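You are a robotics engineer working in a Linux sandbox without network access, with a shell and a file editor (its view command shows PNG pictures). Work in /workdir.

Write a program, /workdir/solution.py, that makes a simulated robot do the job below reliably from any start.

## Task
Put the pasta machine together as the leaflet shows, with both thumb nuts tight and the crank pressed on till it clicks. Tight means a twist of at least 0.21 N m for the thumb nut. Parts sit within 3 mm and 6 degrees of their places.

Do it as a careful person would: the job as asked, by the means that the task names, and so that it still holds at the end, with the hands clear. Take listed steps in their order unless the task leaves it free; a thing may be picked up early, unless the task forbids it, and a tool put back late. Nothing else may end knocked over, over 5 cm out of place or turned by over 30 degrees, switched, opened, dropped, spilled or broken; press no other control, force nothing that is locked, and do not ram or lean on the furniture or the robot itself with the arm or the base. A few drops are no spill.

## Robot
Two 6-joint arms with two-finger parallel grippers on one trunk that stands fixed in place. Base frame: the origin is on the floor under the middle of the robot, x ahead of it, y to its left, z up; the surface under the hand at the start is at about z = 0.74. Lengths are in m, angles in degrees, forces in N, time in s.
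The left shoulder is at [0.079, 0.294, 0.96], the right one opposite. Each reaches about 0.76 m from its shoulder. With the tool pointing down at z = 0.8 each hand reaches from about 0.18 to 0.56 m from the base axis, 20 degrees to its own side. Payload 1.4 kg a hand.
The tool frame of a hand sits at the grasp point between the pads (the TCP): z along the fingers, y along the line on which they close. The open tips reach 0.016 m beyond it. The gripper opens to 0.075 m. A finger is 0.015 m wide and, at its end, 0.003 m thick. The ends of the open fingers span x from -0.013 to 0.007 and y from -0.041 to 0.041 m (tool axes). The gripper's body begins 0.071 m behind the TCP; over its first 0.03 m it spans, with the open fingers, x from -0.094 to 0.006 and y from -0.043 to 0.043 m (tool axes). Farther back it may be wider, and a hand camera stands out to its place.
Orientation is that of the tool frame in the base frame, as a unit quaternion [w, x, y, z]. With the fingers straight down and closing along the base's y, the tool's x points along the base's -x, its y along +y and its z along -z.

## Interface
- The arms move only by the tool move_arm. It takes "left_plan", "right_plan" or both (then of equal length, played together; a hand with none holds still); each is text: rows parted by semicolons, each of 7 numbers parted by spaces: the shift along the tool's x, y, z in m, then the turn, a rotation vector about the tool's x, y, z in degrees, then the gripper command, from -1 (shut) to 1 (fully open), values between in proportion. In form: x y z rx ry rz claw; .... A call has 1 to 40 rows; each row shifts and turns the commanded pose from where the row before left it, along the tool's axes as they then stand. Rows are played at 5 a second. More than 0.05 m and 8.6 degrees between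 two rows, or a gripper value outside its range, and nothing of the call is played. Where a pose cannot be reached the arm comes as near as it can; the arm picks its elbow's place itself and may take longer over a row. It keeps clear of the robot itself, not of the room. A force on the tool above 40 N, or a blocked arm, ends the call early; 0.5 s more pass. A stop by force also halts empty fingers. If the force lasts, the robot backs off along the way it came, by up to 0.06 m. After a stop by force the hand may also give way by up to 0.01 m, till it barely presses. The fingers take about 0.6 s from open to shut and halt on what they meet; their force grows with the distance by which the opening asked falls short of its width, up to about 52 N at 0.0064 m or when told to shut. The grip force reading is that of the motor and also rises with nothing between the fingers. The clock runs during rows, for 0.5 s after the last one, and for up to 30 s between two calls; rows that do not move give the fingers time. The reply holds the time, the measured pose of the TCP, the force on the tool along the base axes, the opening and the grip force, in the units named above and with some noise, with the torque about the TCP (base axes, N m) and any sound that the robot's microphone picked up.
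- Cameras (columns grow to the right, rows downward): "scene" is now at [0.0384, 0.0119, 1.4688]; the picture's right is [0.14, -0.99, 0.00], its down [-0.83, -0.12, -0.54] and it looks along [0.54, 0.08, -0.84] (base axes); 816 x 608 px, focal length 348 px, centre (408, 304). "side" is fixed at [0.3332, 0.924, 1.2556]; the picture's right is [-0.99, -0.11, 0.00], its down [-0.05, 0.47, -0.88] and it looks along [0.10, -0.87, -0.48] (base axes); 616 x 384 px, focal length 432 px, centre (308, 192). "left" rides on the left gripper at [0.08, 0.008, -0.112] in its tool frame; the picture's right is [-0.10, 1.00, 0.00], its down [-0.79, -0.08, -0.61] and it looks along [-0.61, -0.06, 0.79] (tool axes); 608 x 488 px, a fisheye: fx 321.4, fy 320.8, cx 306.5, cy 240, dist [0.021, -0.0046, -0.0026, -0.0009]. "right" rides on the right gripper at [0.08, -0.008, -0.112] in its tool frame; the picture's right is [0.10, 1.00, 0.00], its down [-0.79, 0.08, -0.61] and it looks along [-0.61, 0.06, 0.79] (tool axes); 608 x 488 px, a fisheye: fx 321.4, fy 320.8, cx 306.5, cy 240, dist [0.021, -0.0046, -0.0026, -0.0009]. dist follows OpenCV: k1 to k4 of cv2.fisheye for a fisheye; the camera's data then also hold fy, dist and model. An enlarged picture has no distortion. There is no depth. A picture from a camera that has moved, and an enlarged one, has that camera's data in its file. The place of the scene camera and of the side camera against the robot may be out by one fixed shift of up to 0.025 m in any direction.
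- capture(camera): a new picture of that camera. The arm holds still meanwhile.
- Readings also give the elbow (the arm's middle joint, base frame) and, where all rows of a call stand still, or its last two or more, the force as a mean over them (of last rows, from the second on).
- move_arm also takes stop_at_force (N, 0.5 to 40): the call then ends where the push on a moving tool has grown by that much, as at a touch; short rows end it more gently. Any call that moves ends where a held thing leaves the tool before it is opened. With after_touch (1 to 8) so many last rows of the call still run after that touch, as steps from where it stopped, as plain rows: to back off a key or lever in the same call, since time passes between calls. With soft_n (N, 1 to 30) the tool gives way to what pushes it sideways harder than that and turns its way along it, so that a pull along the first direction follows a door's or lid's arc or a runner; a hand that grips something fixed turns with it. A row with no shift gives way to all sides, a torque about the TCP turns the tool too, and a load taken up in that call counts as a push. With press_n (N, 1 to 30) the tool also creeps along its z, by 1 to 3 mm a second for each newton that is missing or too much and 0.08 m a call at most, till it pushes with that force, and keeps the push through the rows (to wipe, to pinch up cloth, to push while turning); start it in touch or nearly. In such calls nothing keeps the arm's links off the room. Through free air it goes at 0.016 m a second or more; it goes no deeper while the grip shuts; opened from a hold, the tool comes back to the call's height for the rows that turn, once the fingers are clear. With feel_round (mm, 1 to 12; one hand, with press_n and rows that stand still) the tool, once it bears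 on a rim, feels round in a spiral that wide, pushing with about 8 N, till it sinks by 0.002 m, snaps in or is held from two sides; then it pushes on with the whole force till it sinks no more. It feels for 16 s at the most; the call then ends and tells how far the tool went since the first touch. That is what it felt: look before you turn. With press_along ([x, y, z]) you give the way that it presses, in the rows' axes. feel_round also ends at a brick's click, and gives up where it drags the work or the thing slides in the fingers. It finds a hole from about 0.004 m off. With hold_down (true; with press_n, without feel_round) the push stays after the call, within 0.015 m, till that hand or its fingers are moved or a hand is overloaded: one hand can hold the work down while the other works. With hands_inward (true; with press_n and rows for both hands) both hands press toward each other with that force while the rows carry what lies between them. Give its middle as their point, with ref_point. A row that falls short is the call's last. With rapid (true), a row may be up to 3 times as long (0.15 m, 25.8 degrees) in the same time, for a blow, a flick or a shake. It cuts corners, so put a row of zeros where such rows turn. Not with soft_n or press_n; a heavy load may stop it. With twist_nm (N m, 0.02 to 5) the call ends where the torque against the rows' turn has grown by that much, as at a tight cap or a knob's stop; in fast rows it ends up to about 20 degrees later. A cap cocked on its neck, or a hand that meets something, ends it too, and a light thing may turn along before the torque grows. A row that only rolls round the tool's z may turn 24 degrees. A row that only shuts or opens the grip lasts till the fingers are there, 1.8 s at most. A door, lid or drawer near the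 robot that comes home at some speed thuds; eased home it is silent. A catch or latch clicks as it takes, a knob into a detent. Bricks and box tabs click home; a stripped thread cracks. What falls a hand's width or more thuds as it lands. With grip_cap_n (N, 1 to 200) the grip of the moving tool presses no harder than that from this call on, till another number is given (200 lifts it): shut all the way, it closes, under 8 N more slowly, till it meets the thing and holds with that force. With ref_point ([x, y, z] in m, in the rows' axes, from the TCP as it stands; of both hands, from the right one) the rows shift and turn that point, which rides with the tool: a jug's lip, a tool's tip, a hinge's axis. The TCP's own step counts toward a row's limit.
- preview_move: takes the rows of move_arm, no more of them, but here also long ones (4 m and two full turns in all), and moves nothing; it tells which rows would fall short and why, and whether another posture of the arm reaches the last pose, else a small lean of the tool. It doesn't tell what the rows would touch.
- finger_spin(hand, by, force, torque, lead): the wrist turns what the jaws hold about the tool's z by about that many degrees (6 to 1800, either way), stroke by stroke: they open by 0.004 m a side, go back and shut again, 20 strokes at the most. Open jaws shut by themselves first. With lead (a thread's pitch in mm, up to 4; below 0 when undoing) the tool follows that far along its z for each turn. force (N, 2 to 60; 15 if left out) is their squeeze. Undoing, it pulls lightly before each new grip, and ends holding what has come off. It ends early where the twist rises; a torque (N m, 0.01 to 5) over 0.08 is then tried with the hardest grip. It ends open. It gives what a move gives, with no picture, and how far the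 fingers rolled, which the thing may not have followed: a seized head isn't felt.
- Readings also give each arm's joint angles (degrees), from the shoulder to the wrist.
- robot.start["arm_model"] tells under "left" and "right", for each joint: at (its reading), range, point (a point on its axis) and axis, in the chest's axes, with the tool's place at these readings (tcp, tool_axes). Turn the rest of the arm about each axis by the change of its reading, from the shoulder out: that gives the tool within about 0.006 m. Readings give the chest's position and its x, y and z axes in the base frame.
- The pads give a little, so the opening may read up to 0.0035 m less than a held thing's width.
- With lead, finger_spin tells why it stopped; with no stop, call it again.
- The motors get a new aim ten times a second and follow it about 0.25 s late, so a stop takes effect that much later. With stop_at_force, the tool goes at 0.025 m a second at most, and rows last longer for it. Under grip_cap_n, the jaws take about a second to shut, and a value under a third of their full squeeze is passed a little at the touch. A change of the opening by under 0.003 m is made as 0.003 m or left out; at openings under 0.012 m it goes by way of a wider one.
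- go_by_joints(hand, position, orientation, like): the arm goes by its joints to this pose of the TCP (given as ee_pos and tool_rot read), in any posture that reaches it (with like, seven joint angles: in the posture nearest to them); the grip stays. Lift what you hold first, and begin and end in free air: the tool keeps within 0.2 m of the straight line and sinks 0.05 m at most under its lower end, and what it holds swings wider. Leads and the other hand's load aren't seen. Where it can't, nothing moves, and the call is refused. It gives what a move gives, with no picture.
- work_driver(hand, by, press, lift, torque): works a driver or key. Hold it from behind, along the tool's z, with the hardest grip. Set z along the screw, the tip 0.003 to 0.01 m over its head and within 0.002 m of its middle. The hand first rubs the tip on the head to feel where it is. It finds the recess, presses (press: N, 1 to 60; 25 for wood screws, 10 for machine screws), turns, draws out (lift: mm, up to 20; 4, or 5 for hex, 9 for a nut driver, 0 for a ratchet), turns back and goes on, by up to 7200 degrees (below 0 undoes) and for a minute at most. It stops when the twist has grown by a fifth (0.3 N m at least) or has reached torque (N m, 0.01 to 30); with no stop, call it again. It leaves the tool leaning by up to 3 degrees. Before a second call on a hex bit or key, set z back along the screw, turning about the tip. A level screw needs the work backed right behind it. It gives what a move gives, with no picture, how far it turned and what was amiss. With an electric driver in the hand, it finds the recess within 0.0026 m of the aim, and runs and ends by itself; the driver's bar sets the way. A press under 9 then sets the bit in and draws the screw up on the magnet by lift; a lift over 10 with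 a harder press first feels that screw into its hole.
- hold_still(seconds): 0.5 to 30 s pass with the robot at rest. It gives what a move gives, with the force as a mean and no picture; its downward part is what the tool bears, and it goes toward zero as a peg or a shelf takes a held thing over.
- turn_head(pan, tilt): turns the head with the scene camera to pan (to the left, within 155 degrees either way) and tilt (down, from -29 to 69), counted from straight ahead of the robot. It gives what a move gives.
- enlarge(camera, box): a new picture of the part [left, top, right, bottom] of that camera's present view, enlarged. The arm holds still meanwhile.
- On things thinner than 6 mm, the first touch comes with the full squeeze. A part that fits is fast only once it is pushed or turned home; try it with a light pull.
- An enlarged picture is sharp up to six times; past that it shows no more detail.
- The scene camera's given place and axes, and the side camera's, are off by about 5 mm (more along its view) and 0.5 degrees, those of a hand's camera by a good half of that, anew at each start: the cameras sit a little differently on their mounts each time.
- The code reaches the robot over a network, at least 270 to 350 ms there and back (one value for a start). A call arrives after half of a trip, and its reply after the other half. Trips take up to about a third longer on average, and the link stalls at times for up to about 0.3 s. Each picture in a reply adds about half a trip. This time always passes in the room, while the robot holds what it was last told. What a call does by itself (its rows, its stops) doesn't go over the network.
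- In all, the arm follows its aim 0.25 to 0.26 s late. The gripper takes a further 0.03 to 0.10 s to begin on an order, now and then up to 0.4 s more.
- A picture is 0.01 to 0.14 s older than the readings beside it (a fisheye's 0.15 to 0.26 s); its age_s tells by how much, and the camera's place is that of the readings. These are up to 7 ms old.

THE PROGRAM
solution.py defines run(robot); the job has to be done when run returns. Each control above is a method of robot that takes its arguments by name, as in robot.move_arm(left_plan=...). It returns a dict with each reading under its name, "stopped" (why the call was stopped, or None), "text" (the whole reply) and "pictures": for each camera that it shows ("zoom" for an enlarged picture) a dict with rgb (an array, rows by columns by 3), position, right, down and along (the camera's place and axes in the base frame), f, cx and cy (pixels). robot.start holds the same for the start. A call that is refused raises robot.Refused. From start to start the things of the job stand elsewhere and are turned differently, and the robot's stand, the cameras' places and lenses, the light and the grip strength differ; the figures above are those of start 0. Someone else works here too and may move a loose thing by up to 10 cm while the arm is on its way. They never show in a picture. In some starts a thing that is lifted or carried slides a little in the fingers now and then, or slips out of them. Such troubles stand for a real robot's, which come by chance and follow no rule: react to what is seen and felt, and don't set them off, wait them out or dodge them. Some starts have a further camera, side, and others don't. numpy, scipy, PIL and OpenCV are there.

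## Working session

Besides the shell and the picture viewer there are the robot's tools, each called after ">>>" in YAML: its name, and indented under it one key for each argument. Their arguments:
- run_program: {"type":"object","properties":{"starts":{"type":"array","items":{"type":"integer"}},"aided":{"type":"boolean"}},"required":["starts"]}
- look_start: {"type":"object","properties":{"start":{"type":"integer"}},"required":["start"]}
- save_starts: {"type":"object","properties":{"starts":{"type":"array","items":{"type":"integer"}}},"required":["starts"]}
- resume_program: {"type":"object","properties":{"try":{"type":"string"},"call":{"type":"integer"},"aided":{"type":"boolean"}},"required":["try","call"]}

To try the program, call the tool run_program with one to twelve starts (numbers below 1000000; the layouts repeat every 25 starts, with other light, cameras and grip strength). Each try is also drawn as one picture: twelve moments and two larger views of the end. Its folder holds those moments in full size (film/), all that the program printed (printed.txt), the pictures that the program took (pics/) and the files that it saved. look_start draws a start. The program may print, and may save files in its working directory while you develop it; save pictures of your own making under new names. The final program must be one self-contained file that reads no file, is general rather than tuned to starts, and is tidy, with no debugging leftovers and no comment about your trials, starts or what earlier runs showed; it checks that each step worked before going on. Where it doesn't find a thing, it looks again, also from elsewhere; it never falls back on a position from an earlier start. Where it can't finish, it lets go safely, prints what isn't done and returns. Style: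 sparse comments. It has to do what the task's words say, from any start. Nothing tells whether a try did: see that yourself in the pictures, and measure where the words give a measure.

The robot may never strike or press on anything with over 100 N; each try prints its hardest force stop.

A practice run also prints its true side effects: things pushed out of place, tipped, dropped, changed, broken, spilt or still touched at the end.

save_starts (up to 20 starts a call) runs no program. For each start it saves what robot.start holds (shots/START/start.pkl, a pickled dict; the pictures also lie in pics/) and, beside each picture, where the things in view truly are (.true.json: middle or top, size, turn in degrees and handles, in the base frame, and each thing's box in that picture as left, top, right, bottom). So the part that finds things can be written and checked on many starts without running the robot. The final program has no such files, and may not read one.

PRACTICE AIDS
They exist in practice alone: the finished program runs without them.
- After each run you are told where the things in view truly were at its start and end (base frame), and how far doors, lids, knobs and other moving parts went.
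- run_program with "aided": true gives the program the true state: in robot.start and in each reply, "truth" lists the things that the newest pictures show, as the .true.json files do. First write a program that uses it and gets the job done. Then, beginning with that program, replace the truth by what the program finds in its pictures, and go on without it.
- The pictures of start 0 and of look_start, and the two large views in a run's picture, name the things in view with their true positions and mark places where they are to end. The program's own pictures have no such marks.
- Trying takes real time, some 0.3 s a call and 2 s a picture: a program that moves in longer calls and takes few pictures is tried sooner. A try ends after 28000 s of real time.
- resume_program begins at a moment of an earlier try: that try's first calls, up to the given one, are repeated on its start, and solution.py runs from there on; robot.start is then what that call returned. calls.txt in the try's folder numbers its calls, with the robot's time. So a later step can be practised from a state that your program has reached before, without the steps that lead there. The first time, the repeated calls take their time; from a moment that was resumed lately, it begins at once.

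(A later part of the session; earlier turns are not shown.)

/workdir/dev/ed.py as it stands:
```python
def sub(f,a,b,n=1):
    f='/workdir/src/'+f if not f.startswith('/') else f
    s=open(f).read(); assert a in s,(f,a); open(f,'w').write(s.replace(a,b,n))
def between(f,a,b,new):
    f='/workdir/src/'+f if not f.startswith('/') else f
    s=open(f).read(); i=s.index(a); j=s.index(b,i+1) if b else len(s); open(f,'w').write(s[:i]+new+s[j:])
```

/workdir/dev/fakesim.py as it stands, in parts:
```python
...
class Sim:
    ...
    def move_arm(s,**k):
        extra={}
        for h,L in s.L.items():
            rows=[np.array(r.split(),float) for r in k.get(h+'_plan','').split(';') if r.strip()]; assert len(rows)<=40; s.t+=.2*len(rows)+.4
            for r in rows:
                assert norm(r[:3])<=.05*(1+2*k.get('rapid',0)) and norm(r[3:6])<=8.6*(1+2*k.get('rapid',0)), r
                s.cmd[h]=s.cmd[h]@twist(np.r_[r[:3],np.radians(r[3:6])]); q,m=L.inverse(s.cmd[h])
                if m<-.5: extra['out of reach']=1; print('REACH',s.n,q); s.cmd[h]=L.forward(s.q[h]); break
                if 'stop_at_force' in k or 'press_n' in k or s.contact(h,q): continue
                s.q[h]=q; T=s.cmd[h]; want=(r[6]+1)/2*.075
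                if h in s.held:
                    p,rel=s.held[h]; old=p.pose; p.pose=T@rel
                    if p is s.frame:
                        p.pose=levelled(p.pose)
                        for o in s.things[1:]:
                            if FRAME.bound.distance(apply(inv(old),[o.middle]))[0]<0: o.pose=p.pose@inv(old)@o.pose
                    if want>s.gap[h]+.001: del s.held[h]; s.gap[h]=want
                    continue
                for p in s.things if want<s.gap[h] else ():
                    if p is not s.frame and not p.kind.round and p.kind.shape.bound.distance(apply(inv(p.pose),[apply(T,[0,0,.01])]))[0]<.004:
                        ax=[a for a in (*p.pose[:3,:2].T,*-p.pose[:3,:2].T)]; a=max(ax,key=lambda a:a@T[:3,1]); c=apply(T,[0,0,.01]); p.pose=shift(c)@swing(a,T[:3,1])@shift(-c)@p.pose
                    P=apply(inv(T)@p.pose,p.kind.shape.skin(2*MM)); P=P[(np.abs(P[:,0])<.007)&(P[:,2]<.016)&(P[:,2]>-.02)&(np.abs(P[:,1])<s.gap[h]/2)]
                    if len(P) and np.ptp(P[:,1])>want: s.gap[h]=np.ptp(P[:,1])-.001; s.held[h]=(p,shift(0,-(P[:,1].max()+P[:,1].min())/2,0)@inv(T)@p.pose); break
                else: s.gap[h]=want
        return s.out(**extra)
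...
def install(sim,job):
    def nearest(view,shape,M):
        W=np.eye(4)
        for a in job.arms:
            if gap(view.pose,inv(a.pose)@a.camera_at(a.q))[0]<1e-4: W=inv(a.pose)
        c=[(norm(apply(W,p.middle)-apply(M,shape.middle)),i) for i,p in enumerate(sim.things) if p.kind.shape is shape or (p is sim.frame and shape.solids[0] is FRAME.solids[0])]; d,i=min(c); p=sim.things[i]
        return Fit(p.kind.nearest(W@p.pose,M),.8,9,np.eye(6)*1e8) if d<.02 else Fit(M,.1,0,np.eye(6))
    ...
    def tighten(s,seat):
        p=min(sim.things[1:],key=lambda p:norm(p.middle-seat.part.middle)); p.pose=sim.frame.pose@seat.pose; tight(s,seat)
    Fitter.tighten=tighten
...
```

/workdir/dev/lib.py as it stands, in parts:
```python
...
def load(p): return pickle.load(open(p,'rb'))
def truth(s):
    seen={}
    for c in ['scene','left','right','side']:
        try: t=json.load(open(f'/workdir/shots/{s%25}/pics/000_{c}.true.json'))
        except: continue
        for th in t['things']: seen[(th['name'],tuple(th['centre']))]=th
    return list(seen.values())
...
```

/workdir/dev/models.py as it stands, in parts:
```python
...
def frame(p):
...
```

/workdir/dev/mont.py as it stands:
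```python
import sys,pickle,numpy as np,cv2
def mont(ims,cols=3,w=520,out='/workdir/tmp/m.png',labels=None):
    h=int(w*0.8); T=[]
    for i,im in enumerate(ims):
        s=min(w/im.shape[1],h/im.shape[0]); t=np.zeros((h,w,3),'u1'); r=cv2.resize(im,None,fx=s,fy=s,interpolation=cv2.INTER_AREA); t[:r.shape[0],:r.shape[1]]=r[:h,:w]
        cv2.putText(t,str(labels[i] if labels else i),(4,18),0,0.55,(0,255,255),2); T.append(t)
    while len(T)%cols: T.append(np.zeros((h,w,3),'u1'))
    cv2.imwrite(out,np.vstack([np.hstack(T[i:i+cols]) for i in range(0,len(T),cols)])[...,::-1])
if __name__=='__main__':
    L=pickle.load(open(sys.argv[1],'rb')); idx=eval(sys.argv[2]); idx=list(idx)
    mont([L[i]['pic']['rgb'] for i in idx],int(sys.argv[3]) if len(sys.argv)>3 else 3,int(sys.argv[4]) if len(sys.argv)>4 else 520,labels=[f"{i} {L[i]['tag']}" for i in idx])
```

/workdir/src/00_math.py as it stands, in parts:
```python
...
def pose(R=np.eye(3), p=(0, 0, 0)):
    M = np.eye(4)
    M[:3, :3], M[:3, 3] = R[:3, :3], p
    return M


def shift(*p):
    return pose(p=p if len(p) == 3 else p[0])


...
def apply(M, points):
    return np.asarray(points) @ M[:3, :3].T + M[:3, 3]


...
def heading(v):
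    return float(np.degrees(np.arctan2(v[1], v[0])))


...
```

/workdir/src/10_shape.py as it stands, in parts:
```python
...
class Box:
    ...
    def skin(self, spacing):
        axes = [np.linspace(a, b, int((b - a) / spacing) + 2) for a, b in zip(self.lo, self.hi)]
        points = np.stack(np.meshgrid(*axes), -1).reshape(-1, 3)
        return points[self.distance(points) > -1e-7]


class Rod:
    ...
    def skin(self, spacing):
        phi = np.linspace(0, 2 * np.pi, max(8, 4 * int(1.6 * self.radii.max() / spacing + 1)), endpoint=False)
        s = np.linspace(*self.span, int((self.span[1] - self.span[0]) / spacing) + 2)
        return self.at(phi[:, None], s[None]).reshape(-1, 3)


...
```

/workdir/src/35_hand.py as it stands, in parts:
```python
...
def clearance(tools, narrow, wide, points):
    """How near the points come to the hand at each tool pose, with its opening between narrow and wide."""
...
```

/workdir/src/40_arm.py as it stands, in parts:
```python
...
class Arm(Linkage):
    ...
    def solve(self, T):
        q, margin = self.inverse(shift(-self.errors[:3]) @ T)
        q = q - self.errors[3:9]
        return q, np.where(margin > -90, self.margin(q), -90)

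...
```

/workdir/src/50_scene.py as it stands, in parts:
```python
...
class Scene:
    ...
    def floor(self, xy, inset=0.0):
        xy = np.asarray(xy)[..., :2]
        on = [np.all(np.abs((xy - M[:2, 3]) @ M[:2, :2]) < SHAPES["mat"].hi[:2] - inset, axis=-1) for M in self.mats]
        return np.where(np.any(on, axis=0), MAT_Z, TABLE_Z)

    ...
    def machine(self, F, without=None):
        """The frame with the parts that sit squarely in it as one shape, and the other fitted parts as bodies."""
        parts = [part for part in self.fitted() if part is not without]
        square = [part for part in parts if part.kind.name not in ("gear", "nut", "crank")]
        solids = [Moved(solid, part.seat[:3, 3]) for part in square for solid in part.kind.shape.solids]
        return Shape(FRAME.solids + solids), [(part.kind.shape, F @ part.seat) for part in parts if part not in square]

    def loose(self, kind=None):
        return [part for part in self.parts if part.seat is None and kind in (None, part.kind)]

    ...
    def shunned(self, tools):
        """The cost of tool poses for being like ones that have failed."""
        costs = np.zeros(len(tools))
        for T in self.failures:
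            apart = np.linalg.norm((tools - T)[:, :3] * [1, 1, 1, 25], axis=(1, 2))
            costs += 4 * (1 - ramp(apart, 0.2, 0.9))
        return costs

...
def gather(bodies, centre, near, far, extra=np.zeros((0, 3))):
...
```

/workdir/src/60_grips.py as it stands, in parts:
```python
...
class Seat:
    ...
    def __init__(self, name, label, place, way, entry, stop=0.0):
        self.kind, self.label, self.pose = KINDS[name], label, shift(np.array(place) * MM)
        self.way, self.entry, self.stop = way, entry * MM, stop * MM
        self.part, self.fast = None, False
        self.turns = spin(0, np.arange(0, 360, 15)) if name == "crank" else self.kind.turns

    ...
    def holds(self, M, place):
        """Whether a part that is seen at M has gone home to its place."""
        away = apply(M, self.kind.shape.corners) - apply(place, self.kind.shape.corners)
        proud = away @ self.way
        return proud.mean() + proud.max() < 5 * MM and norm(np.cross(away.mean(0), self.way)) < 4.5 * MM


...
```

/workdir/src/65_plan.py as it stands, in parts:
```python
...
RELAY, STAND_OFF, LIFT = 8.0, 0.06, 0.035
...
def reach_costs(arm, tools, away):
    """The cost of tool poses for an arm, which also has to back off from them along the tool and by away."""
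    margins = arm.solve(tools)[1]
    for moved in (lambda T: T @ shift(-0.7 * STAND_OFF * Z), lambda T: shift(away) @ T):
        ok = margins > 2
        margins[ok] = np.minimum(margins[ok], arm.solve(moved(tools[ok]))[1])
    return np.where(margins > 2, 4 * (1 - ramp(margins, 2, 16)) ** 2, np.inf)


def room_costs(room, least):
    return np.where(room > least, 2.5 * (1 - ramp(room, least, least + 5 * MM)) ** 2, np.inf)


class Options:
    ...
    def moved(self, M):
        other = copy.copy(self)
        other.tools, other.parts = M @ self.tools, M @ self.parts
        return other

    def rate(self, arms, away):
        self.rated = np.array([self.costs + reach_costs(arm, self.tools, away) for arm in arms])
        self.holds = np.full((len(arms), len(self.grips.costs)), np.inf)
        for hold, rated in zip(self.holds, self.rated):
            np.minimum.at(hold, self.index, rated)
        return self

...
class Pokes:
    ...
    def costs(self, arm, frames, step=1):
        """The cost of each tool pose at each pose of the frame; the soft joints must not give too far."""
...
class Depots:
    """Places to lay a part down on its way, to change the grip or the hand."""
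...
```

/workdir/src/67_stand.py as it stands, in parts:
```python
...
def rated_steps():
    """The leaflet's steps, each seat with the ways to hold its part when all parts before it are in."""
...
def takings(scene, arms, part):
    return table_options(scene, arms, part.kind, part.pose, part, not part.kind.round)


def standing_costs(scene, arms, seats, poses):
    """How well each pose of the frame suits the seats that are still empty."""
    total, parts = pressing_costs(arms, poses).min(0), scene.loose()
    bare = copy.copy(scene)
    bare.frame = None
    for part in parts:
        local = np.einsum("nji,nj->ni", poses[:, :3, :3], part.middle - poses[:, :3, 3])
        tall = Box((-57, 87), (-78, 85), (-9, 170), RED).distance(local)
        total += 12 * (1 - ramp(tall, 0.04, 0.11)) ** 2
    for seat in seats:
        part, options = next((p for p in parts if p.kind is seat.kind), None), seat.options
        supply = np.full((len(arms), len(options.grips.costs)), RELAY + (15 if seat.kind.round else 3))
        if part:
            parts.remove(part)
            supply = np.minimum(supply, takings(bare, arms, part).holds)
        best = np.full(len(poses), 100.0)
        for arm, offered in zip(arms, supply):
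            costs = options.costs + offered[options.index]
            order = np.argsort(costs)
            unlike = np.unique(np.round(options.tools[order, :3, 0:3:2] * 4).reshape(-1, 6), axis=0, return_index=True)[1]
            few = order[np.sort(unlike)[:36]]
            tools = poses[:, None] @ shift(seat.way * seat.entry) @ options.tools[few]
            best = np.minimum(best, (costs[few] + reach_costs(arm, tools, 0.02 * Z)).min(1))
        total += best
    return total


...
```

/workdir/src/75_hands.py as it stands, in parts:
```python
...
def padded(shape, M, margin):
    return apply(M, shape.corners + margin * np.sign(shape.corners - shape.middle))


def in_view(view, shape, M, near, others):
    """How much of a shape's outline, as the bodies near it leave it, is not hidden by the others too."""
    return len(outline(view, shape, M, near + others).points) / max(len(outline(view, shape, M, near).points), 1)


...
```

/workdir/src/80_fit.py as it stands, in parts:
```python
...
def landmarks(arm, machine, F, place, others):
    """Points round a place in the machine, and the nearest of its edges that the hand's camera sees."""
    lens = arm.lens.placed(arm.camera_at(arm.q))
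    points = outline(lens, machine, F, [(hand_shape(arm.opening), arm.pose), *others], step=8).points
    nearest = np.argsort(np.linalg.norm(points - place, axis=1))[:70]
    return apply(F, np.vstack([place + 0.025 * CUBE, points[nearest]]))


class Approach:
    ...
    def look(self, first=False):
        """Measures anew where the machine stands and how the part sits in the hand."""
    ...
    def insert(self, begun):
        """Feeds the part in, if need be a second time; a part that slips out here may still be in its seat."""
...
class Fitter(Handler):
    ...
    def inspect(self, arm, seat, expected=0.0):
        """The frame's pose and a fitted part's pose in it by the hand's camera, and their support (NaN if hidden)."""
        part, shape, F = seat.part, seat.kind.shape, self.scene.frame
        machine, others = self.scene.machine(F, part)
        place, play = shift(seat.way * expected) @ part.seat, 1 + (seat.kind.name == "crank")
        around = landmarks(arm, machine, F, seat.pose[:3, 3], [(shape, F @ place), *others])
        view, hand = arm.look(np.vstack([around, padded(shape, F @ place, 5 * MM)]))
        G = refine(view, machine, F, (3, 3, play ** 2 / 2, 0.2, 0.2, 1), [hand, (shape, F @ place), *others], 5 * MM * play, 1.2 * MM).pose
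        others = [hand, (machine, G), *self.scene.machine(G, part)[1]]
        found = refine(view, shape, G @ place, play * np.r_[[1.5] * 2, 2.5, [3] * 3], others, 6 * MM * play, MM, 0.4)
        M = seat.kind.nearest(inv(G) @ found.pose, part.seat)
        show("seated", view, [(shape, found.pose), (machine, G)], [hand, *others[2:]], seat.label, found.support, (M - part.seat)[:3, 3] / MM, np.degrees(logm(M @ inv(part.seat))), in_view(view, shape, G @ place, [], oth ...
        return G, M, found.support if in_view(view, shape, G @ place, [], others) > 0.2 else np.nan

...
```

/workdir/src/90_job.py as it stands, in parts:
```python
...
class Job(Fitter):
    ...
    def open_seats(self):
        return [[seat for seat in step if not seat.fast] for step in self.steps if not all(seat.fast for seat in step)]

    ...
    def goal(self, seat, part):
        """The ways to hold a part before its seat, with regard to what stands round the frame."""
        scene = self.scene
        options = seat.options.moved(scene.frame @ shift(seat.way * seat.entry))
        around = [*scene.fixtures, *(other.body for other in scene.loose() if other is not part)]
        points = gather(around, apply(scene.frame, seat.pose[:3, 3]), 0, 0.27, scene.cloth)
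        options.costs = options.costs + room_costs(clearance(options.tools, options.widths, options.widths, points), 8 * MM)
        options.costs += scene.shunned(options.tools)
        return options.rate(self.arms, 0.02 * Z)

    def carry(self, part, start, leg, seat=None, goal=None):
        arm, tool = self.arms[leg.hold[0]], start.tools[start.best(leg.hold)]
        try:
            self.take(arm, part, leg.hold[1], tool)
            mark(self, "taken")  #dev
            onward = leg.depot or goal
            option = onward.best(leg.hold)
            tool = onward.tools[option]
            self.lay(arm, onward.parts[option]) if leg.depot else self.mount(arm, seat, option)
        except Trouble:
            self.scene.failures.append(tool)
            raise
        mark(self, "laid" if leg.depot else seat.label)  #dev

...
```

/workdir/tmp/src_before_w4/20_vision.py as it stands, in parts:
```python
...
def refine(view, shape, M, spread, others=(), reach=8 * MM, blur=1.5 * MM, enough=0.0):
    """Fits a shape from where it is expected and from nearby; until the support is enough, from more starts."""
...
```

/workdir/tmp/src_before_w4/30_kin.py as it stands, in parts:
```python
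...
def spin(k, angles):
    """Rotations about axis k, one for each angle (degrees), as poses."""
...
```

```bash
cd /workdir/dev; sed -i 's/p.pose=sim.frame.pose@seat.pose; tight(s,seat)/p.pose=sim.frame.pose@seat.pose; p.fixed=True; tight(s,seat)/; s/p,rel=s.held\[h\]; old=p.pose; p.pose=T@rel/p,rel=s.held[h]; old=p.pose; p.pose=old if hasattr(p,"fixed") else T@rel/' fakesim.py; time python3 fakesim.py "[0,6]" "job.assemble(); job.retire()"; grep -h -B4 "SETBACK\|AGAIN" ../tmp/fake0.txt ../tmp/fake6.txt | head -40 | cut -c1-170
```

```text
Setback: the crank side nut was not gripped.
Setback: the crank side nut was not gripped.
Setback: the crank side nut was not gripped.
Setback: the crank side nut was not gripped.
Setback: the crank side nut was not gripped.
Setback: the crank side nut was not gripped.
Setback: the crank side nut was not gripped.
Setback: the crank side nut was not gripped.
Setback: the crank side nut was not gripped.
Setback: the crank side nut was not gripped.
Setback: the crank side nut was not gripped.
Setback: the crank side nut was not gripped.
6 calls 525 simtime 794 cpu 35 fitted 15
Setback: the crank side nut was not gripped.
Setback: the crank side nut was not gripped.
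Setback: the crank side nut was not gripped.
Setback: the crank side nut was not gripped.
Setback: the crank side nut was not gripped.
Setback: the crank side nut was not gripped.
Setback: the crank side nut was not gripped.
Setback: the crank side nut was not gripped.
Setback: the crank side nut was not gripped.
Setback: the crank side nut was not gripped.
Setback: the crank side nut was not gripped.
Setback: the crank side nut was not gripped.
0 calls 524 simtime 788 cpu 35 fitted 15
407 way right 1 23.56 1 30.00 30.00 1.06 0
411 hover 16.00 [-0.01 -0.01 0.00] [0.00 0.01 -0.04 0.02 -0.00 0.01]
417 stroke right 202.50 7.50
417 way right 1 30.00 1 28.00 28.00 4.16 0
424 SETBACK the crank side nut was not gripped
424 way right 6 28.74 1 42.07 42.07 1.24 0
426 stroke left 202.50 7.50
426 way left 1 42.07 1 27.93 27.93 4.00 0
433 SETBACK the crank side nut was not gripped
433 way left 2 23.19 1 42.07 42.07 2.35 0
435 stroke left 202.50 7.50
435 way left 1 42.07 1 29.12 29.12 5.12 0
442 SETBACK the crank side nut was not gripped
442 way left 2 23.19 1 42.07 42.07 2.35 0
444 stroke left 202.50 7.50
444 way left 1 42.07 1 29.12 29.12 5.12 0
451 SETBACK the crank side nut was not gripped
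451 way left 2 23.19 1 42.07 42.07 2.35 0
453 stroke left 202.50 7.50
453 way left 1 42.07 1 29.12 29.12 5.12 0
460 SETBACK the crank side nut was not gripped
460 way left 2 23.19 1 42.07 42.07 2.35 0
462 stroke left 202.50 7.50
462 way left 1 42.07 1 29.12 29.12 5.12 0
469 SETBACK the crank side nut was not gripped
469 way left 2 23.19 1 42.07 42.07 2.35 0
471 stroke left 202.50 7.50
471 way left 1 42.07 1 29.12 29.12 5.12 0
478 SETBACK the crank side nut was not gripped
478 way left 2 23.19 1 42.07 42.07 2.35 0
480 stroke left 202.50 7.50
480 way left 1 42.07 1 29.12 29.12 5.12 0
487 SETBACK the crank side nut was not gripped
487 way left 2 23.19 1 42.07 42.07 2.35 0
489 stroke left 202.50 7.50
489 way left 1 42.07 1 29.12 29.12 5.12 0
496 SETBACK the crank side nut was not gripped
496 way left 2 23.19 1 42.07 42.07 2.35 0
498 stroke left 202.50 7.50
498 way left 1 42.07 1 29.12 29.12 5.12 0
real	0m42.644s
user	1m18.893s
sys	0m0.694s
```

```bash
cd /workdir/dev; sed -i 's/for p in s.things if want<s.gap\[h\] else ():/for p in s.things[::-1] if want<s.gap[h] else ():/' fakesim.py; time python3 fakesim.py "[0,6]" "job.assemble(); job.retire()" | uniq -c; grep -h -B4 "SETBACK\|AGAIN" ../tmp/fake0.txt ../tmp/fake6.txt | head -30 | cut -c1-170
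```

```text
      1 Setback: the crank is not in its seat.
     11 Setback: no way to fit the crank.
      1 0 calls 534 simtime 713 cpu 39 fitted 18
      1 Setback: out of the right arm's reach.
     11 Setback: no way to fit the crank.
      1 6 calls 524 simtime 730 cpu 40 fitted 18
512 hover 25.50 [0.00 -0.00 -0.00] [0.00 -0.01 -0.01 0.01 0.00 0.02]
514 peck 0 12.50 -> 12.50 [0.00 0.00 0.00] [0.00 -0.00 0.00] [-0.00 0.00 0.00]
515 shove 9.50 [0.00 -0.01 0.00]
516 home? 9.50 [0.00 -0.01 0.00]
522 SETBACK the crank is not in its seat
522 way right 1 30.00 1 42.07 42.07 5.50 0
524 SETBACK no way to fit the crank
525 stand [21.42] 21.42 0 [0.43 0.08] -99.35
525 SETBACK no way to fit the crank
526 stand [21.42] 21.42 0 [0.43 0.08] -99.35
526 SETBACK no way to fit the crank
527 stand [21.42] 21.42 0 [0.43 0.08] -99.35
527 SETBACK no way to fit the crank
528 stand [21.42] 21.42 0 [0.43 0.08] -99.35
528 SETBACK no way to fit the crank
529 stand [21.42] 21.42 0 [0.43 0.08] -99.35
529 SETBACK no way to fit the crank
530 stand [21.42] 21.42 0 [0.43 0.08] -99.35
530 SETBACK no way to fit the crank
531 stand [21.42] 21.42 0 [0.43 0.08] -99.35
531 SETBACK no way to fit the crank
532 stand [21.42] 21.42 0 [0.43 0.08] -99.35
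532 SETBACK no way to fit the crank
533 stand [21.42] 21.42 0 [0.43 0.08] -99.35
533 SETBACK no way to fit the crank
534 stand [21.42] 21.42 0 [0.43 0.08] -99.35
534 SETBACK no way to fit the crank
--
499 way right 1 26.17 1 29.95 29.95 3.00 0
503 at grip [-0.06 -0.01 0.00] [0.09 0.08 -0.06 -0.02 0.05 0.03]
real	0m47.242s
user	1m28.123s
sys	0m0.765s
```

```bash
cd /workdir/dev; grep -B22 -A14 -m1 "SETBACK" ../tmp/fake6.txt | cut -c1-170; grep "stand\|pulled" ../tmp/fake6.txt | head
```

```text
464 lifted 47.20 [0.05 0.05 -0.07 -0.02 0.04 0.00] [0.70 1.00 -0.30]
465 way right 1 29.00 5 13.06 24.68 3.00 2
470 hover 15.99 [-0.01 0.01 0.00] [0.03 0.03 -0.06 -0.01 0.02 -0.02]
472 peck 0 3.00 -> 2.99 [-0.00 0.00 0.00] [-0.01 0.01 0.00] [0.00 -0.00 0.00]
473 shove -0.007355 [-0.02 0.01 0.00]
474 home? -0.007355 [-0.02 0.01 0.00]
478 plan guard [0.49 -0.28 0.82] 1.32 (1 4) False
478 way right 4 29.50 1 30.00 30.00 5.00 1
482 at grip [0.04 -0.02 -0.03] [0.07 0.06 -0.04 -0.05 0.04 0.03]
483 gripped 12.60 13.40 [0.04 -0.02 -0.03]
484 lifted 12.60 [0.06 0.06 -0.03 -0.05 0.04 0.03] [0.70 1.00 -0.30]
485 way right 1 32.98 7 6.28 26.55 3.00 0
490 hover 18.79 [-0.01 0.01 0.00] [0.04 0.05 -0.07 -0.01 0.04 -0.01]
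492 peck 0 5.80 -> 5.79 [-0.00 0.00 0.00] [-0.01 0.00 0.00] [0.00 -0.00 -0.00]
493 peck 0 -5.00 -> -0.006715 [-0.00 0.00 0.00] [-0.01 0.01 0.00] [0.00 -0.00 -0.00]
494 shove -0.006693 [-0.03 0.01 0.00]
495 home? -0.006693 [-0.03 0.01 0.00]
499 plan crank [0.38 -0.31 0.76] 5.30 (1 2) False
499 way right 1 26.17 1 29.95 29.95 3.00 0
503 at grip [-0.06 -0.01 0.00] [0.09 0.08 -0.06 -0.02 0.05 0.03]
504 gripped 20.40 21.40 [-0.06 -0.01 0.00]
505 lifted 20.40 [0.08 0.08 -0.05 -0.02 0.05 0.03] [0.70 1.00 -0.30]
506 SETBACK out of the right arm's reach
506 way right 1 29.00 1 29.00 29.00 5.00 0
510 laid 0 [-0.02 -0.02 -4.01]
512 way right 1 29.72 1 42.07 42.07 5.09 0
514 SETBACK no way to fit the crank
515 stand [10.75] 10.75 0 [0.35 0.07] 109.30
515 SETBACK no way to fit the crank
516 stand [10.75] 10.75 0 [0.35 0.07] 109.30
516 SETBACK no way to fit the crank
517 stand [10.75] 10.75 0 [0.35 0.07] 109.30
517 SETBACK no way to fit the crank
518 stand [10.75] 10.75 0 [0.35 0.07] 109.30
518 SETBACK no way to fit the crank
519 stand [10.75] 10.75 0 [0.35 0.07] 109.30
519 SETBACK no way to fit the crank
53 stand [68.48] 44.24 7.44 [0.35 0.07] 109.30
60 pulled 0 15 0.01969 4.986e-05 0.007234 0.0001493 11.00 5.00 11.00 [-0.60 0.10 -0.40] None
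61 pulled 3 15 0.02786 4.991e-05 0.01121 0.007476 11.90 5.00 11.00 [-0.60 0.10 -0.40] None
62 pulled 6 15 0.03061 5.016e-05 0.006591 0.02738 12.79 5.00 11.00 [-0.60 0.10 -0.40] None
63 pulled 9 15 0.04268 5.012e-05 0.01371 0.04258 13.69 5.00 11.00 [-0.60 0.10 -0.40] None
64 pulled 12 15 0.06149 4.864e-05 0.03087 0.02952 14.00 5.01 11.00 [-0.60 0.10 -0.40] None
70 stand [86.87] 41.40 2.87 [0.35 0.07] 109.30
76 pulled 0 6 0.008462 2.296e-05 -0.01775 -0.007088 11.00 5.00 11.00 [-0.60 0.10 -0.40] None
77 pulled 3 6 0.01467 2.417e-05 -0.0101 -0.01385 11.91 5.00 11.00 [-0.60 0.10 -0.40] None
83 stand [35.66] 35.66 0 [0.35 0.07] 109.30
```

```bash
cd /workdir; cat > /tmp/e4.py <<'EOF'
import sys; sys.path.insert(0,'/workdir/dev')
from ed import *
f='65_plan.py'
between(f,'    margins = arm.solve(tools)[1]\n    for moved in','    return np.where(margins > 2, 4','''    margins, moved = arm.solve(tools)[1], tools.copy()
    moved[..., :3, 3] += away
    for others in (moved, tools @ shift(-0.7 * STAND_OFF * Z)):
        ok = margins > 2
        margins[ok] = np.minimum(margins[ok], arm.solve(others[ok])[1])
''')
f='67_stand.py'
sub(f,'''            tools = poses[:, None] @ shift(seat.way * seat.entry) @ options.tools[few]
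            best = np.minimum(best, (costs[few] + reach_costs(arm, tools, 0.02 * Z)).min(1))
''','''            away = poses[:, None, :3, :3] @ seat.run_up
            best = np.minimum(best, (costs[few] + reach_costs(arm, poses[:, None] @ options.tools[few], away)).min(1))
''')
f='60_grips.py'
sub(f,"        self.part, self.fast = None, False\n","        self.run_up, self.part, self.fast = way * (self.entry + 0.014) + 6 * MM * Z, None, False\n")
f='90_job.py'
between(f,"        options = seat.options.moved(scene.frame @ shift(seat.way * seat.entry))","    def carry(",'''        options, away = seat.options.moved(scene.frame), scene.frame[:3, :3] @ seat.run_up
        around = [*scene.fixtures, *(other.body for other in scene.loose() if other is not part)]
        points = gather(around, apply(scene.frame, seat.pose[:3, 3]), 0, 0.27, scene.cloth)
        room = np.minimum(*(clearance(shift(k * away) @ options.tools, options.widths, options.widths, points) for k in (0, 1)))
        options.costs = options.costs + room_costs(room, 8 * MM) + scene.shunned(options.tools)
        return options.rate(self.arms, away)

''')
f='80_fit.py'
between(f,"        place, play = shift(seat.way * expected) @ part.seat","        M = seat.kind.nearest(inv(G)",'''        crank = seat.kind.name == "crank"
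        places, play = shift(seat.way * expected) @ part.seat @ spin(0, np.arange(0, 360, 30 if crank else 360)), 1 + crank
        around = landmarks(arm, machine, F, seat.pose[:3, 3], [(shape, F @ places[0]), *others])
        view, hand = arm.look(np.vstack([around, *(padded(shape, F @ place, 5 * MM) for place in places)]))
        spread = (3, 3, play ** 2 / 2, 0.2, 0.2, 1)
        G = refine(view, machine, F, spread, [hand, (shape, F @ places[0]), *others], 5 * MM * play, 1.2 * MM).pose
        others, fits = [hand, (machine, G), *self.scene.machine(G, part)[1]], []
        for place in places:
            fits.append(refine(view, shape, G @ place, play * np.r_[1.5, 1.5, 2.5, 3, 3, 3], others, 6 * MM * play, MM, 0.4))
            if fits[-1].support > 0.35:
                break
        found = max(fits, key=lambda found: found.support)
''')
sub(f,"in_view(view, shape, G @ place, [], others))  #dev","in_view(view, shape, G @ places[0], [], others))  #dev")
sub(f,"in_view(view, shape, G @ place, [], others) > 0.2","in_view(view, shape, G @ places[0], [], others) > 0.2")
f='/workdir/dev/fakesim.py'
sub(f,"if want>s.gap[h]+.001: del s.held[h]; s.gap[h]=want","""if want>s.gap[h]+.001:
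                        del s.held[h]; s.gap[h]=want; P=apply(p.pose,p.kind.shape.skin()); dz=(P[:,2]-s.truth.floor(P,.004)).min()
                        if p is not s.frame and dz<.002: p.pose=shift(0,0,-dz+p.kind.lift*(dz>0))@p.pose
                        if p.kind.name=='crank' and dz>.01: p.pose=pose(s.frame.pose,p.pose[:3,3])""")
EOF
python3 /tmp/e4.py; cd dev;  time python3 fakesim.py "[0,6]" "job.assemble(); job.retire()" | uniq -c
```

```text
      1 Setback: the crank is not in its seat.
     11 Setback: no way to fit the crank.
      1 0 calls 535 simtime 708 cpu 37 fitted 18
     12 Setback: no way to fit the back crank side block.
      1 6 calls 333 simtime 459 cpu 57 fitted 11
real	1m4.187s
user	1m43.065s
sys	0m0.797s
```

```bash
cd /workdir/dev; grep -B22 -A4 -m1 "SETBACK" ../tmp/fake6.txt | cut -c1-170; grep "stand" ../tmp/fake6.txt | head -5; cat > /tmp/a.py <<'EOF'
from lib import *
job=load('/workdir/tmp/fake6.pkl'); sc=job.scene
for seat in job.open_seats()[0]:
    for p in sc.loose(seat.kind):
        g=job.goal(seat,p); s=takings(sc,job.arms,p); print(seat.label,p.middle,p.pose[2,:3],s.holds.min(1),g.holds.min(1),(s.holds+g.holds).min(), np.isfinite(g.holds).sum(1))
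job=load('/workdir/tmp/fake0.pkl'); sc=job.scene
print([ (p.kind.name,inv(sc.frame)@p.pose) for p in sc.loose()])
EOF
PYTHONPATH=$PYTHONPATH:. python3 /tmp/a.py
```

```text
284 at grip [-0.01 -0.07 -0.02] [0.11 0.08 -0.04 -0.04 0.06 0.04]
285 gripped 21.00 22.00 [-0.01 -0.07 -0.02]
286 lifted 21.00 [0.11 0.08 -0.03 -0.04 0.06 0.04] [0.70 1.00 -0.30]
287 way right 1 29.00 1 27.46 27.46 3.21 2
291 hover 20.96 [0.04 0.02 0.00] [0.05 0.06 -0.11 0.01 0.04 -0.01]
293 peck 0 8.00 -> 7.99 [-0.00 0.00 0.00] [0.00 0.00 0.00] [0.00 -0.00 0.00]
294 peck 0 -5.00 -> -0.01557 [-0.00 0.00 0.00] [-0.00 0.00 0.00] [0.00 -0.00 0.00]
295 shove -0.01516 [-0.00 0.01 0.00]
296 home? -0.01516 [-0.00 0.01 0.00]
300 plan front crank side block [0.50 -0.09 0.75] 3.23 (0 138) False
300 way right 2 28.18 1 42.07 42.07 4.18 0
301 way left 1 42.07 1 27.21 27.21 3.21 1
305 at grip [-0.01 -0.03 0.02] [0.02 -0.00 -0.04 0.02 0.02 0.02]
306 gripped 18.20 19.00 [-0.01 -0.03 0.02]
307 lifted 18.20 [0.01 -0.00 -0.04 0.02 0.02 0.02] [-0.60 0.10 -0.40]
308 way left 1 24.22 1 27.65 27.65 3.65 1
312 hover 21.01 [-0.00 0.00 0.00] [0.01 -0.02 -0.01 -0.02 0.02 0.02]
314 peck 0 8.00 -> 8.00 [-0.00 0.00 0.00] [0.00 0.01 0.00] [0.00 -0.00 -0.00]
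315 peck 0 -5.00 -> 0.00256 [-0.00 0.00 0.00] [0.00 0.01 0.00] [0.00 -0.00 -0.00]
316 shove 0.001949 [0.00 0.02 0.00]
317 home? 0.001949 [0.00 0.02 0.00]
321 plan back crank side block [0.45 -0.06 0.75] inf (0 0) False
321 SETBACK no way to fit the back crank side block
321 way left 3 27.04 1 42.07 42.07 3.04 0
323 stand [24.76] 24.76 0 [0.35 0.07] 109.30
323 plan back crank side block [0.45 -0.06 0.75] inf (0 0) False
323 SETBACK no way to fit the back crank side block
53 stand [69.55] 43.83 7.44 [0.35 0.07] 109.30
70 stand [69.05] 41.00 2.87 [0.35 0.07] 109.30
83 stand [35.26] 35.26 0 [0.35 0.07] 109.30
323 stand [24.76] 24.76 0 [0.35 0.07] 109.30
324 stand [24.76] 24.76 0 [0.35 0.07] 109.30
back crank side block [ 0.4489 -0.0618  0.7509] [-0.0118  0.9999  0.0083] [3.1986 2.1122] [0.8    1.4214] inf [28  9]
[('crank', array([[ 1.    ,  0.    ,  0.    ,  0.1082],
       [-0.    ,  1.    ,  0.    ,  0.0697],
       [ 0.    ,  0.    ,  1.    ,  0.0275],
       [ 0.    ,  0.    ,  0.    ,  1.    ]]))]
```

```bash
cd /workdir/dev; sed -i 's/ax=\[a for a in (\*p.pose\[:3,:2\].T,\*-p.pose\[:3,:2\].T)\]/ax=[a for a in (*p.pose[:3,:3].T,*-p.pose[:3,:3].T)]/' fakesim.py; cat > /tmp/a.py <<'EOF'
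from lib import *
job=load('/workdir/tmp/fake6.pkl'); sc=job.scene
seat=job.open_seats()[0][0]; p=sc.loose(seat.kind)[0]
g=job.goal(seat,p); s=takings(sc,job.arms,p)
G=GRIPS['block']
def desc(i): T=G.tools[i]; return (i,np.round(T[:3,2],2).tolist(),np.round(T[:3,1],1).tolist())
for a in (0,1):
    print('start',a,[desc(int(i)) for i in np.flatnonzero(np.isfinite(s.holds[a]))][::3])
    print('goal',a,[desc(int(i)) for i in np.flatnonzero(np.isfinite(g.holds[a]))][::3])
d=Depots(sc,job.arms,p); print(len(d.poses))
st=d.spread(g.holds); print([(x+s.holds).min() for x in st])
import collections
print(collections.Counter(tuple(np.round(M[2,:3])) for M in d.poses))
for M,h in list(zip(d.poses,d.holds))[::25]: print(M[:3,3],M[2,:3].round(),np.isfinite(h).sum(1),(h+s.holds).min(),(h+g.holds).min())
EOF
PYTHONPATH=$PYTHONPATH:. python3 /tmp/a.py
```

```text
start 0 [(87, [0.0, 0.97, -0.26], [1.0, 0.0, 0.0]), (90, [0.0, 1.0, -0.0], [1.0, 0.0, 0.0]), (93, [0.0, 0.97, 0.26], [1.0, 0.0, 0.0]), (120, [0.0, -0.87, 0.5], [1.0, 0.0, 0.0])]
goal 0 [(0, [0.0, 0.0, -1.0], [0.0, 1.0, 0.0]), (4, [-0.26, 0.0, -0.97], [0.0, 1.0, 0.0]), (64, [0.71, 0.0, -0.71], [0.0, 1.0, 0.0]), (68, [0.5, 0.0, -0.87], [0.0, 1.0, 0.0]), (72, [0.0, 0.0, -1.0], [1.0, 0.0, 0.0]), (75, [0.0, 0.26, -0.97], [1.0, 0.0, 0.0]), (78, [0.0, 0.5, -0.87], [1.0, 0.0, 0.0]), (137, [0.0, -0.71, -0.71], [1.0, 0.0, 0.0]), (140, [0.0, -0.5, -0.87], [1.0, 0.0, 0.0]), (143, [0.0, -0.26, -0.97], [1.0, 0.0, 0.0])]
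start 1 [(93, [0.0, 0.97, 0.26], [1.0, 0.0, 0.0]), (97, [0.0, 0.87, 0.5], [1.0, 0.0, 0.0]), (122, [0.0, -0.87, 0.5], [1.0, 0.0, 0.0]), (125, [0.0, -0.97, 0.26], [1.0, 0.0, 0.0]), (128, [0.0, -1.0, 0.0], [1.0, 0.0, 0.0])]
goal 1 [(64, [0.71, 0.0, -0.71], [0.0, 1.0, 0.0]), (68, [0.5, 0.0, -0.87], [0.0, 1.0, 0.0]), (139, [0.0, -0.5, -0.87], [1.0, 0.0, 0.0])]
1152
[np.float64(inf), np.float64(inf), np.float64(inf), np.float64(inf)]
Counter({(np.float64(-1.0), np.float64(0.0), np.float64(0.0)): 384, (np.float64(0.0), np.float64(1.0), np.float64(0.0)): 384, (np.float64(0.0), np.float64(0.0), np.float64(1.0)): 192, (np.float64(0.0), np.float64(0.0), np.float64(-1.0)): 192})
[ 0.2943 -0.3207  0.7655] [0. 0. 1.] [ 3 30] inf 4.3838021160937615
[0.2943 0.3993 0.7655] [0. 0. 1.] [30  0] inf 2.858333330228925
[ 0.4263 -0.1767  0.7655] [0. 0. 1.] [ 6 33] inf 4.317226923711885
[0.2943 0.4713 0.7655] [0. 0. 1.] [36  0] inf 2.858333330228925
[0.5823 0.0513 0.7565] [0. 0. 1.] [12  3] inf 4.367275396486039
[ 0.5463 -0.2367  0.7655] [0. 0. 1.] [ 0 27] inf 4.400560237177004
[0.5703 0.1233 0.7565] [0. 0. 1.] [24  3] inf 4.580788119506718
[ 0.5463 -0.2367  0.7655] [0. 0. 1.] [ 0 21] inf 4.438438988931765
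[0.5365 0.2073 0.7496] [-1.  0.  0.] [9 0] inf inf
[ 0.2962 -0.2476  0.7586] [-1.  0.  0.] [ 0 15] inf inf
[0.2959 0.4129 0.7586] [-1.  0.  0.] [18  0] inf 6.588879666155339
[0.5829 0.0535 0.7496] [-1.  0.  0.] [0 3] inf inf
[0.4623 0.2336 0.7496] [-1.  0.  0.] [33  0] inf 6.369642825432547
[0.5091 0.0893 0.7496] [-1.  0.  0.] [9 0] inf inf
[0.4487 0.2329 0.7496] [-1.  0.  0.] [15  0] inf inf
[0.4841 0.1719 0.7496] [-1.  0.  0.] [12  0] inf inf
[ 0.2921 -0.3213  0.7586] [-1.  0.  0.] [ 0 15] inf inf
[0.2923 0.3382 0.7586] [-1.  0.  0.] [15  0] inf inf
[ 0.4251 -0.1666  0.7586] [-1.  0.  0.] [ 0 15] inf inf
[0.2937 0.4691 0.7586] [-1.  0.  0.] [18  0] inf inf
[0.5109 0.0851 0.7496] [-1.  0.  0.] [9 0] inf inf
[0.5234 0.4454 0.7586] [-1.  0.  0.] [25  0] inf inf
[0.5002 0.1342 0.7496] [-1.  0.  0.] [12  0] inf inf
[0.3924 0.3747 0.7586] [-1.  0.  0.] [15  0] inf inf
[0.3069 0.3251 0.76  ] [0. 1. 0.] [30  0] 4.242730041907663 inf
[ 0.2959 -0.2503  0.76  ] [0. 1. 0.] [ 6 27] 3.1712637272042703 inf
[0.2962 0.3982 0.76  ] [0. 1. 0.] [24  0] 13.858250113491703 inf
[0.5485 0.0033 0.751 ] [0. 1. 0.] [6 6] 4.3887276469421055 inf
[ 0.4644 -0.3321  0.76  ] [0. 1. 0.] [ 0 12] 4.317115484443862 inf
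[0.5719 0.1129 0.751 ] [0. 1. 0.] [12  3] 13.028365388954239 inf
[ 0.5474 -0.2347  0.76  ] [0. 1. 0.] [ 0 12] 4.332825719085889 inf
[0.4863 0.1496 0.751 ] [0. 1. 0.] [27  3] 4.172606655474164 inf
[ 0.2931 -0.3187  0.76  ] [0. 1. 0.] [ 3 27] 3.086988489862232 inf
[0.2927 0.3289 0.76  ] [0. 1. 0.] [24  0] 4.172606655474164 inf
[ 0.4241 -0.1761  0.76  ] [0. 1. 0.] [ 4 15] 3.096857686815289 inf
[ 0.424  -0.1767  0.76  ] [0. 1. 0.] [ 3 15] 3.5024779417450755 inf
[0.5203 0.0862 0.751 ] [0. 1. 0.] [12  6] 4.172606655474164 inf
[0.4487 0.3737 0.76  ] [0. 1. 0.] [15  0] 4.302635320539929 inf
[0.5817 0.1211 0.751 ] [0. 1. 0.] [0 0] inf inf
[0.3903 0.4473 0.761 ] [ 0.  0. -1.] [28  0] inf inf
[0.4623 0.2193 0.752 ] [ 0.  0. -1.] [25  0] inf inf
[ 0.2943 -0.2487  0.761 ] [ 0.  0. -1.] [ 2 30] inf inf
[0.2943 0.3273 0.761 ] [ 0.  0. -1.] [29  0] inf inf
[0.5823 0.0513 0.752 ] [ 0.  0. -1.] [7 1] inf inf
[0.4623 0.2313 0.752 ] [ 0.  0. -1.] [26  1] inf inf
[0.5103 0.0873 0.752 ] [ 0.  0. -1.] [22  4] inf inf
[ 0.5463 -0.2367  0.761 ] [ 0.  0. -1.] [ 0 22] inf inf
```

```bash
cd /workdir/dev; cat > /tmp/a.py <<'EOF'
from lib import *
for n in range(25):
    try: sc=load(f'/workdir/data/scene{n}.pkl')
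    except Exception as e: print(n,'none'); continue
    def up(p): u=p.pose[2,:3]; k=np.abs(u).argmax(); return ('-' if u[k]<0 else '+')+'xyz'[k]+('' if abs(u[k])>.97 else f'({np.degrees(np.arccos(abs(u[k]))):.0f})')
    print(n,' '.join(f"{p.kind.name[:4]}{up(p)}" for p in sc.parts if not(up(p)=='+z' or 'roller' in p.kind.name and p.pose[2,0]**2<.03 or p.kind.name=='gear' and p.pose[2,0]**2<.03 or p.kind.name=='crank' and abs(p.pose[2,1])>.97)))
EOF
PYTHONPATH=$PYTHONPATH:. python3 /tmp/a.py; time timeout 560 python3 fakesim.py "[0,1,2,3,5,7,8,9,10,11,12,13,14,15,16,17,18,19,20,21,22,24]" "job.assemble(); job.retire()" | uniq -c
```

```text
0 
1 
2 
3 guar-x bloc+y
4 none
5 bloc-x bloc-x
6 bloc+y
7 guar-x
8 
9 bloc-x
10 
11 feed+z(16) bloc-x bloc-x
12 
13 
14 bloc-x
15 keep+z(18) nut+y
16 bloc+y
17 
18 guar-x bloc-x
19 nut+y
20 nut+y
21 cran-y(17) nut+y
22 bloc-x
23 none
24 
      1 0 calls 548 simtime 748 cpu 30 fitted 19
     12 Setback: no way to fit the crank.
      1 1 calls 501 simtime 671 cpu 34 fitted 18
      1 2 calls 556 simtime 766 cpu 36 fitted 19
     12 Setback: no way to fit the back crank side block.
      1 3 calls 323 simtime 420 cpu 55 fitted 11
      1 Setback: no way to fit the back gear side block.
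      1 5 calls 574 simtime 802 cpu 40 fitted 19
     12 Setback: no way to fit the guard.
      1 7 calls 448 simtime 560 cpu 48 fitted 17
      1 8 calls 524 simtime 702 cpu 36 fitted 19
      1 10 calls 525 simtime 690 cpu 35 fitted 19
     12 Setback: no way to fit the back gear side block.
      1 9 calls 319 simtime 396 cpu 54 fitted 11
      1 11 calls 551 simtime 756 cpu 29 fitted 19
      1 12 calls 547 simtime 780 cpu 34 fitted 19
      1 Setback: no free way for the right arm.
      1 14 calls 541 simtime 752 cpu 34 fitted 19
     12 Setback: no block was found.
      1 13 calls 1266 simtime 2522 cpu 57 fitted 11
      1 15 calls 531 simtime 732 cpu 31 fitted 19
     12 Setback: no way to fit the crank.
      1 16 calls 508 simtime 691 cpu 51 fitted 18
      1 17 calls 541 simtime 735 cpu 31 fitted 19
     12 Setback: no way to fit the gear side keeper.
      1 19 calls 375 simtime 489 cpu 30 fitted 13
     12 Setback: no way to fit the back gear side block.
      1 18 calls 321 simtime 396 cpu 48 fitted 11
      1 20 calls 561 simtime 842 cpu 41 fitted 19
     12 Setback: no way to fit the crank.
      1 21 calls 505 simtime 670 cpu 40 fitted 18
      1 22 calls 522 simtime 739 cpu 34 fitted 19
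      1 24 calls 582 simtime 840 cpu 40 fitted 19
real	8m11.101s
user	15m33.093s
sys	0m7.626s
```

```bash
cd /workdir/dev; for n in 1 16 21 9 18; do echo == $n; grep -B2 -A2 -m1 "SETBACK" ../tmp/fake$n.txt | cut -c1-150; grep "^[0-9]* stand" ../tmp/fake$n.txt | head -3; done; cat > /tmp/a.py <<'EOF'
from lib import *
for n in (1,16,21,9,18):
    job=load(f'/workdir/tmp/fake{n}.pkl'); sc=job.scene
    seat=job.open_seats()[0][0]; p=sc.loose(seat.kind)[0]
    g=job.goal(seat,p); s=takings(sc,job.arms,p); G=GRIPS[seat.kind.name]
    print(n,seat.label,p.middle,p.pose[2,:3].round(2),'frame',sc.frame[:2,3],round(heading(sc.frame[:3,0])))
    for a in (0,1): print('  start',a,np.flatnonzero(np.isfinite(s.holds[a])).tolist(),'goal',np.flatnonzero(np.isfinite(g.holds[a])).tolist())
print([(i,G.tools[i][:3,2].round(2).tolist(),G.tools[i][:3,1].round(1).tolist()) for G in [GRIPS['crank']] for i in range(len(G.tools)//3)],len(GRIPS['crank'].tools))
print(sorted(set(rated_steps()[-1][0].options.index.tolist())))
EOF
PYTHONPATH=$PYTHONPATH:. python3 /tmp/a.py
```

```text
== 1
482 shove -0.001153 [-0.02 -0.04 0.00]
483 home? -0.001153 [-0.02 -0.04 0.00]
489 SETBACK no way to fit the crank
489 way left 1 30.00 1 42.07 42.07 5.50 0
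491 stand [-1.69] -1.69 0 [0.36 0.12] 173.52
55 stand [369.14] 50.16 3.93 [0.36 0.12] 173.52
75 stand [43.86] 43.86 0 [0.36 0.12] 173.52
491 stand [-1.69] -1.69 0 [0.36 0.12] 173.52
== 16
492 home? -0.001389 [-0.02 -0.02 0.00]
496 plan crank [0.38 -0.22 0.76] inf (0 0) False
496 SETBACK no way to fit the crank
496 way left 3 27.06 1 42.09 42.09 3.28 0
498 stand [-1.73] -1.73 0 [0.38 0.19] 148.05
55 stand [119.65] 51.20 2.97 [0.38 0.19] 148.05
70 stand [45.41] 45.41 0 [0.38 0.19] 148.05
498 stand [-1.73] -1.73 0 [0.38 0.19] 148.05
== 21
488 shove 0.008035 [0.01 0.02 0.00]
489 home? 0.008035 [0.01 0.02 0.00]
493 SETBACK no way to fit the crank
493 way right 3 27.06 1 42.07 42.07 3.24 0
495 stand [9.78] 9.78 0 [0.35 -0.13] -115.58
55 stand [131.32] 58.16 5.25 [0.35 -0.13] -115.58
74 stand [51.02] 51.02 0 [0.35 -0.13] -115.58
495 stand [9.78] 9.78 0 [0.35 -0.13] -115.58
== 9
303 home? -0.01766 [0.04 0.04 0.00]
307 plan back gear side block [0.56 0.07 0.75] inf (0 0) False
307 SETBACK no way to fit the back gear side block
307 way left 1 29.15 1 42.07 42.07 5.00 0
309 stand [35.10] 35.10 0 [0.40 0.24] -169.55
55 stand [75.73] 53.55 2.97 [0.40 0.24] -169.55
70 stand [47.68] 47.68 0 [0.40 0.24] -169.55
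309 stand [35.10] 35.10 0 [0.40 0.24] -169.55
== 18
305 home? 0.005118 [-0.01 -0.01 0.00]
309 plan back gear side block [0.26 -0.32 0.75] inf (0 0) False
309 SETBACK no way to fit the back gear side block
309 way right 1 26.17 1 42.07 42.07 3.00 0
311 stand [28.43] 28.43 0 [0.42 0.13] -166.55
55 stand [749.09] 51.02 2.73 [0.42 0.13] -166.55
71 stand [45.31] 45.31 0 [0.42 0.13] -166.55
311 stand [28.43] 28.43 0 [0.42 0.13] -166.55
1 crank [ 0.3807 -0.226   0.7594] [-0.01  1.   -0.  ] frame [0.3577 0.1226] 174
  start 0 [0, 20, 40] goal []
  start 1 [0, 1, 2, 3, 4, 5, 7, 8, 9, 20, 21, 22, 23, 24, 25, 27, 28, 29, 40, 41, 42, 43, 44, 45, 47, 48, 49] goal []
16 crank [ 0.375  -0.222   0.7601] [-0.01  1.   -0.  ] frame [0.384  0.1875] 148
  start 0 [0, 20, 40] goal []
  start 1 [0, 1, 2, 3, 4, 5, 7, 8, 9, 20, 21, 22, 23, 24, 25, 27, 28, 29, 40, 41, 42, 43, 44, 45, 47, 48, 49] goal [12, 32, 52]
21 crank [0.2081 0.4129 0.7508] [-0.28 -0.95 -0.11] frame [ 0.3548 -0.1274] -116
  start 0 [] goal []
  start 1 [] goal [2, 3, 4, 5, 6, 7, 8, 9, 12, 13, 14, 15, 18, 22, 23, 24, 25, 26, 27, 28, 29, 32, 33, 34, 35, 38, 42, 43, 44, 45, 46, 47, 48, 49, 52, 53, 54, 55, 58]
9 back gear side block [0.5594 0.0726 0.7492] [-1.   -0.01  0.01] frame [0.3989 0.2416] -170
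  start 0 [12, 13, 14, 15, 16, 17, 18, 19, 20, 21, 22, 23, 48, 49, 50, 51, 52, 53, 54, 55, 56, 57, 58, 59, 60, 61, 62] goal [0, 1, 2, 64, 65, 67, 68, 70, 71, 72, 73, 74, 75, 76, 77, 78, 79, 80, 132, 133, 134, 135, 136, 137, 138, 139, 140, 141, 142, 143]
  start 1 [] goal []
18 back gear side block [ 0.2622 -0.3209  0.7496] [-1.   -0.    0.01] frame [0.4188 0.1326] -167
  start 0 [] goal [64, 65, 67, 68, 70, 71, 78, 79, 80, 132, 133, 134, 135, 136, 137, 138, 139, 140, 141, 142, 143]
  start 1 [21, 22, 23, 24, 25, 26] goal [64, 65, 81, 82, 83, 132, 133, 134]
[(0, [0.71, -0.71, -0.0], [0.0, 0.0, -1.0]), (1, [0.5, -0.87, -0.0], [0.0, 0.0, -1.0]), (2, [0.26, -0.97, -0.0], [0.0, 0.0, -1.0]), (3, [0.0, -1.0, -0.0], [0.0, 0.0, -1.0]), (4, [-0.26, -0.97, -0.0], [0.0, 0.0, -1.0]), (5, [-0.5, -0.87, -0.0], [0.0, 0.0, -1.0]), (6, [-0.71, -0.71, -0.0], [0.0, 0.0, -1.0]), (7, [-0.71, -0.71, -0.0], [0.0, -0.0, 1.0]), (8, [-0.5, -0.87, -0.0], [0.0, -0.0, 1.0]), (9, [-0.26, -0.97, -0.0], [0.0, -0.0, 1.0]), (10, [0.71, 0.71, -0.0], [0.0, 0.0, 1.0]), (11, [0.5, 0.87, -0.0], [0.0, 0.0, 1.0]), (12, [0.26, 0.97, -0.0], [0.0, 0.0, 1.0]), (13, [0.0, 1.0, -0.0], [0.0, 0.0, 1.0]), (14, [-0.26, 0.97, -0.0], [0.0, 0.0, 1.0]), (15, [-0.5, 0.87, -0.0], [0.0, 0.0, 1.0]), (16, [-0.71, 0.71, -0.0], [0.0, 0.0, 1.0]), (17, [-0.71, 0.71, -0.0], [0.0, -0.0, -1.0]), (18, [-0.5, 0.87, -0.0], [0.0, -0.0, -1.0]), (19, [-0.26, 0.97, -0.0], [0.0, -0.0, -1.0])] 60
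[2, 3, 4, 5, 6, 7, 8, 9, 12, 13, 14, 15, 16, 17, 18, 22, 23, 24, 25, 26, 27, 28, 29, 32, 33, 34, 35, 36, 37, 38, 42, 43, 44, 45, 46, 47, 48, 49, 52, 53, 54, 55, 56, 57, 58]
```

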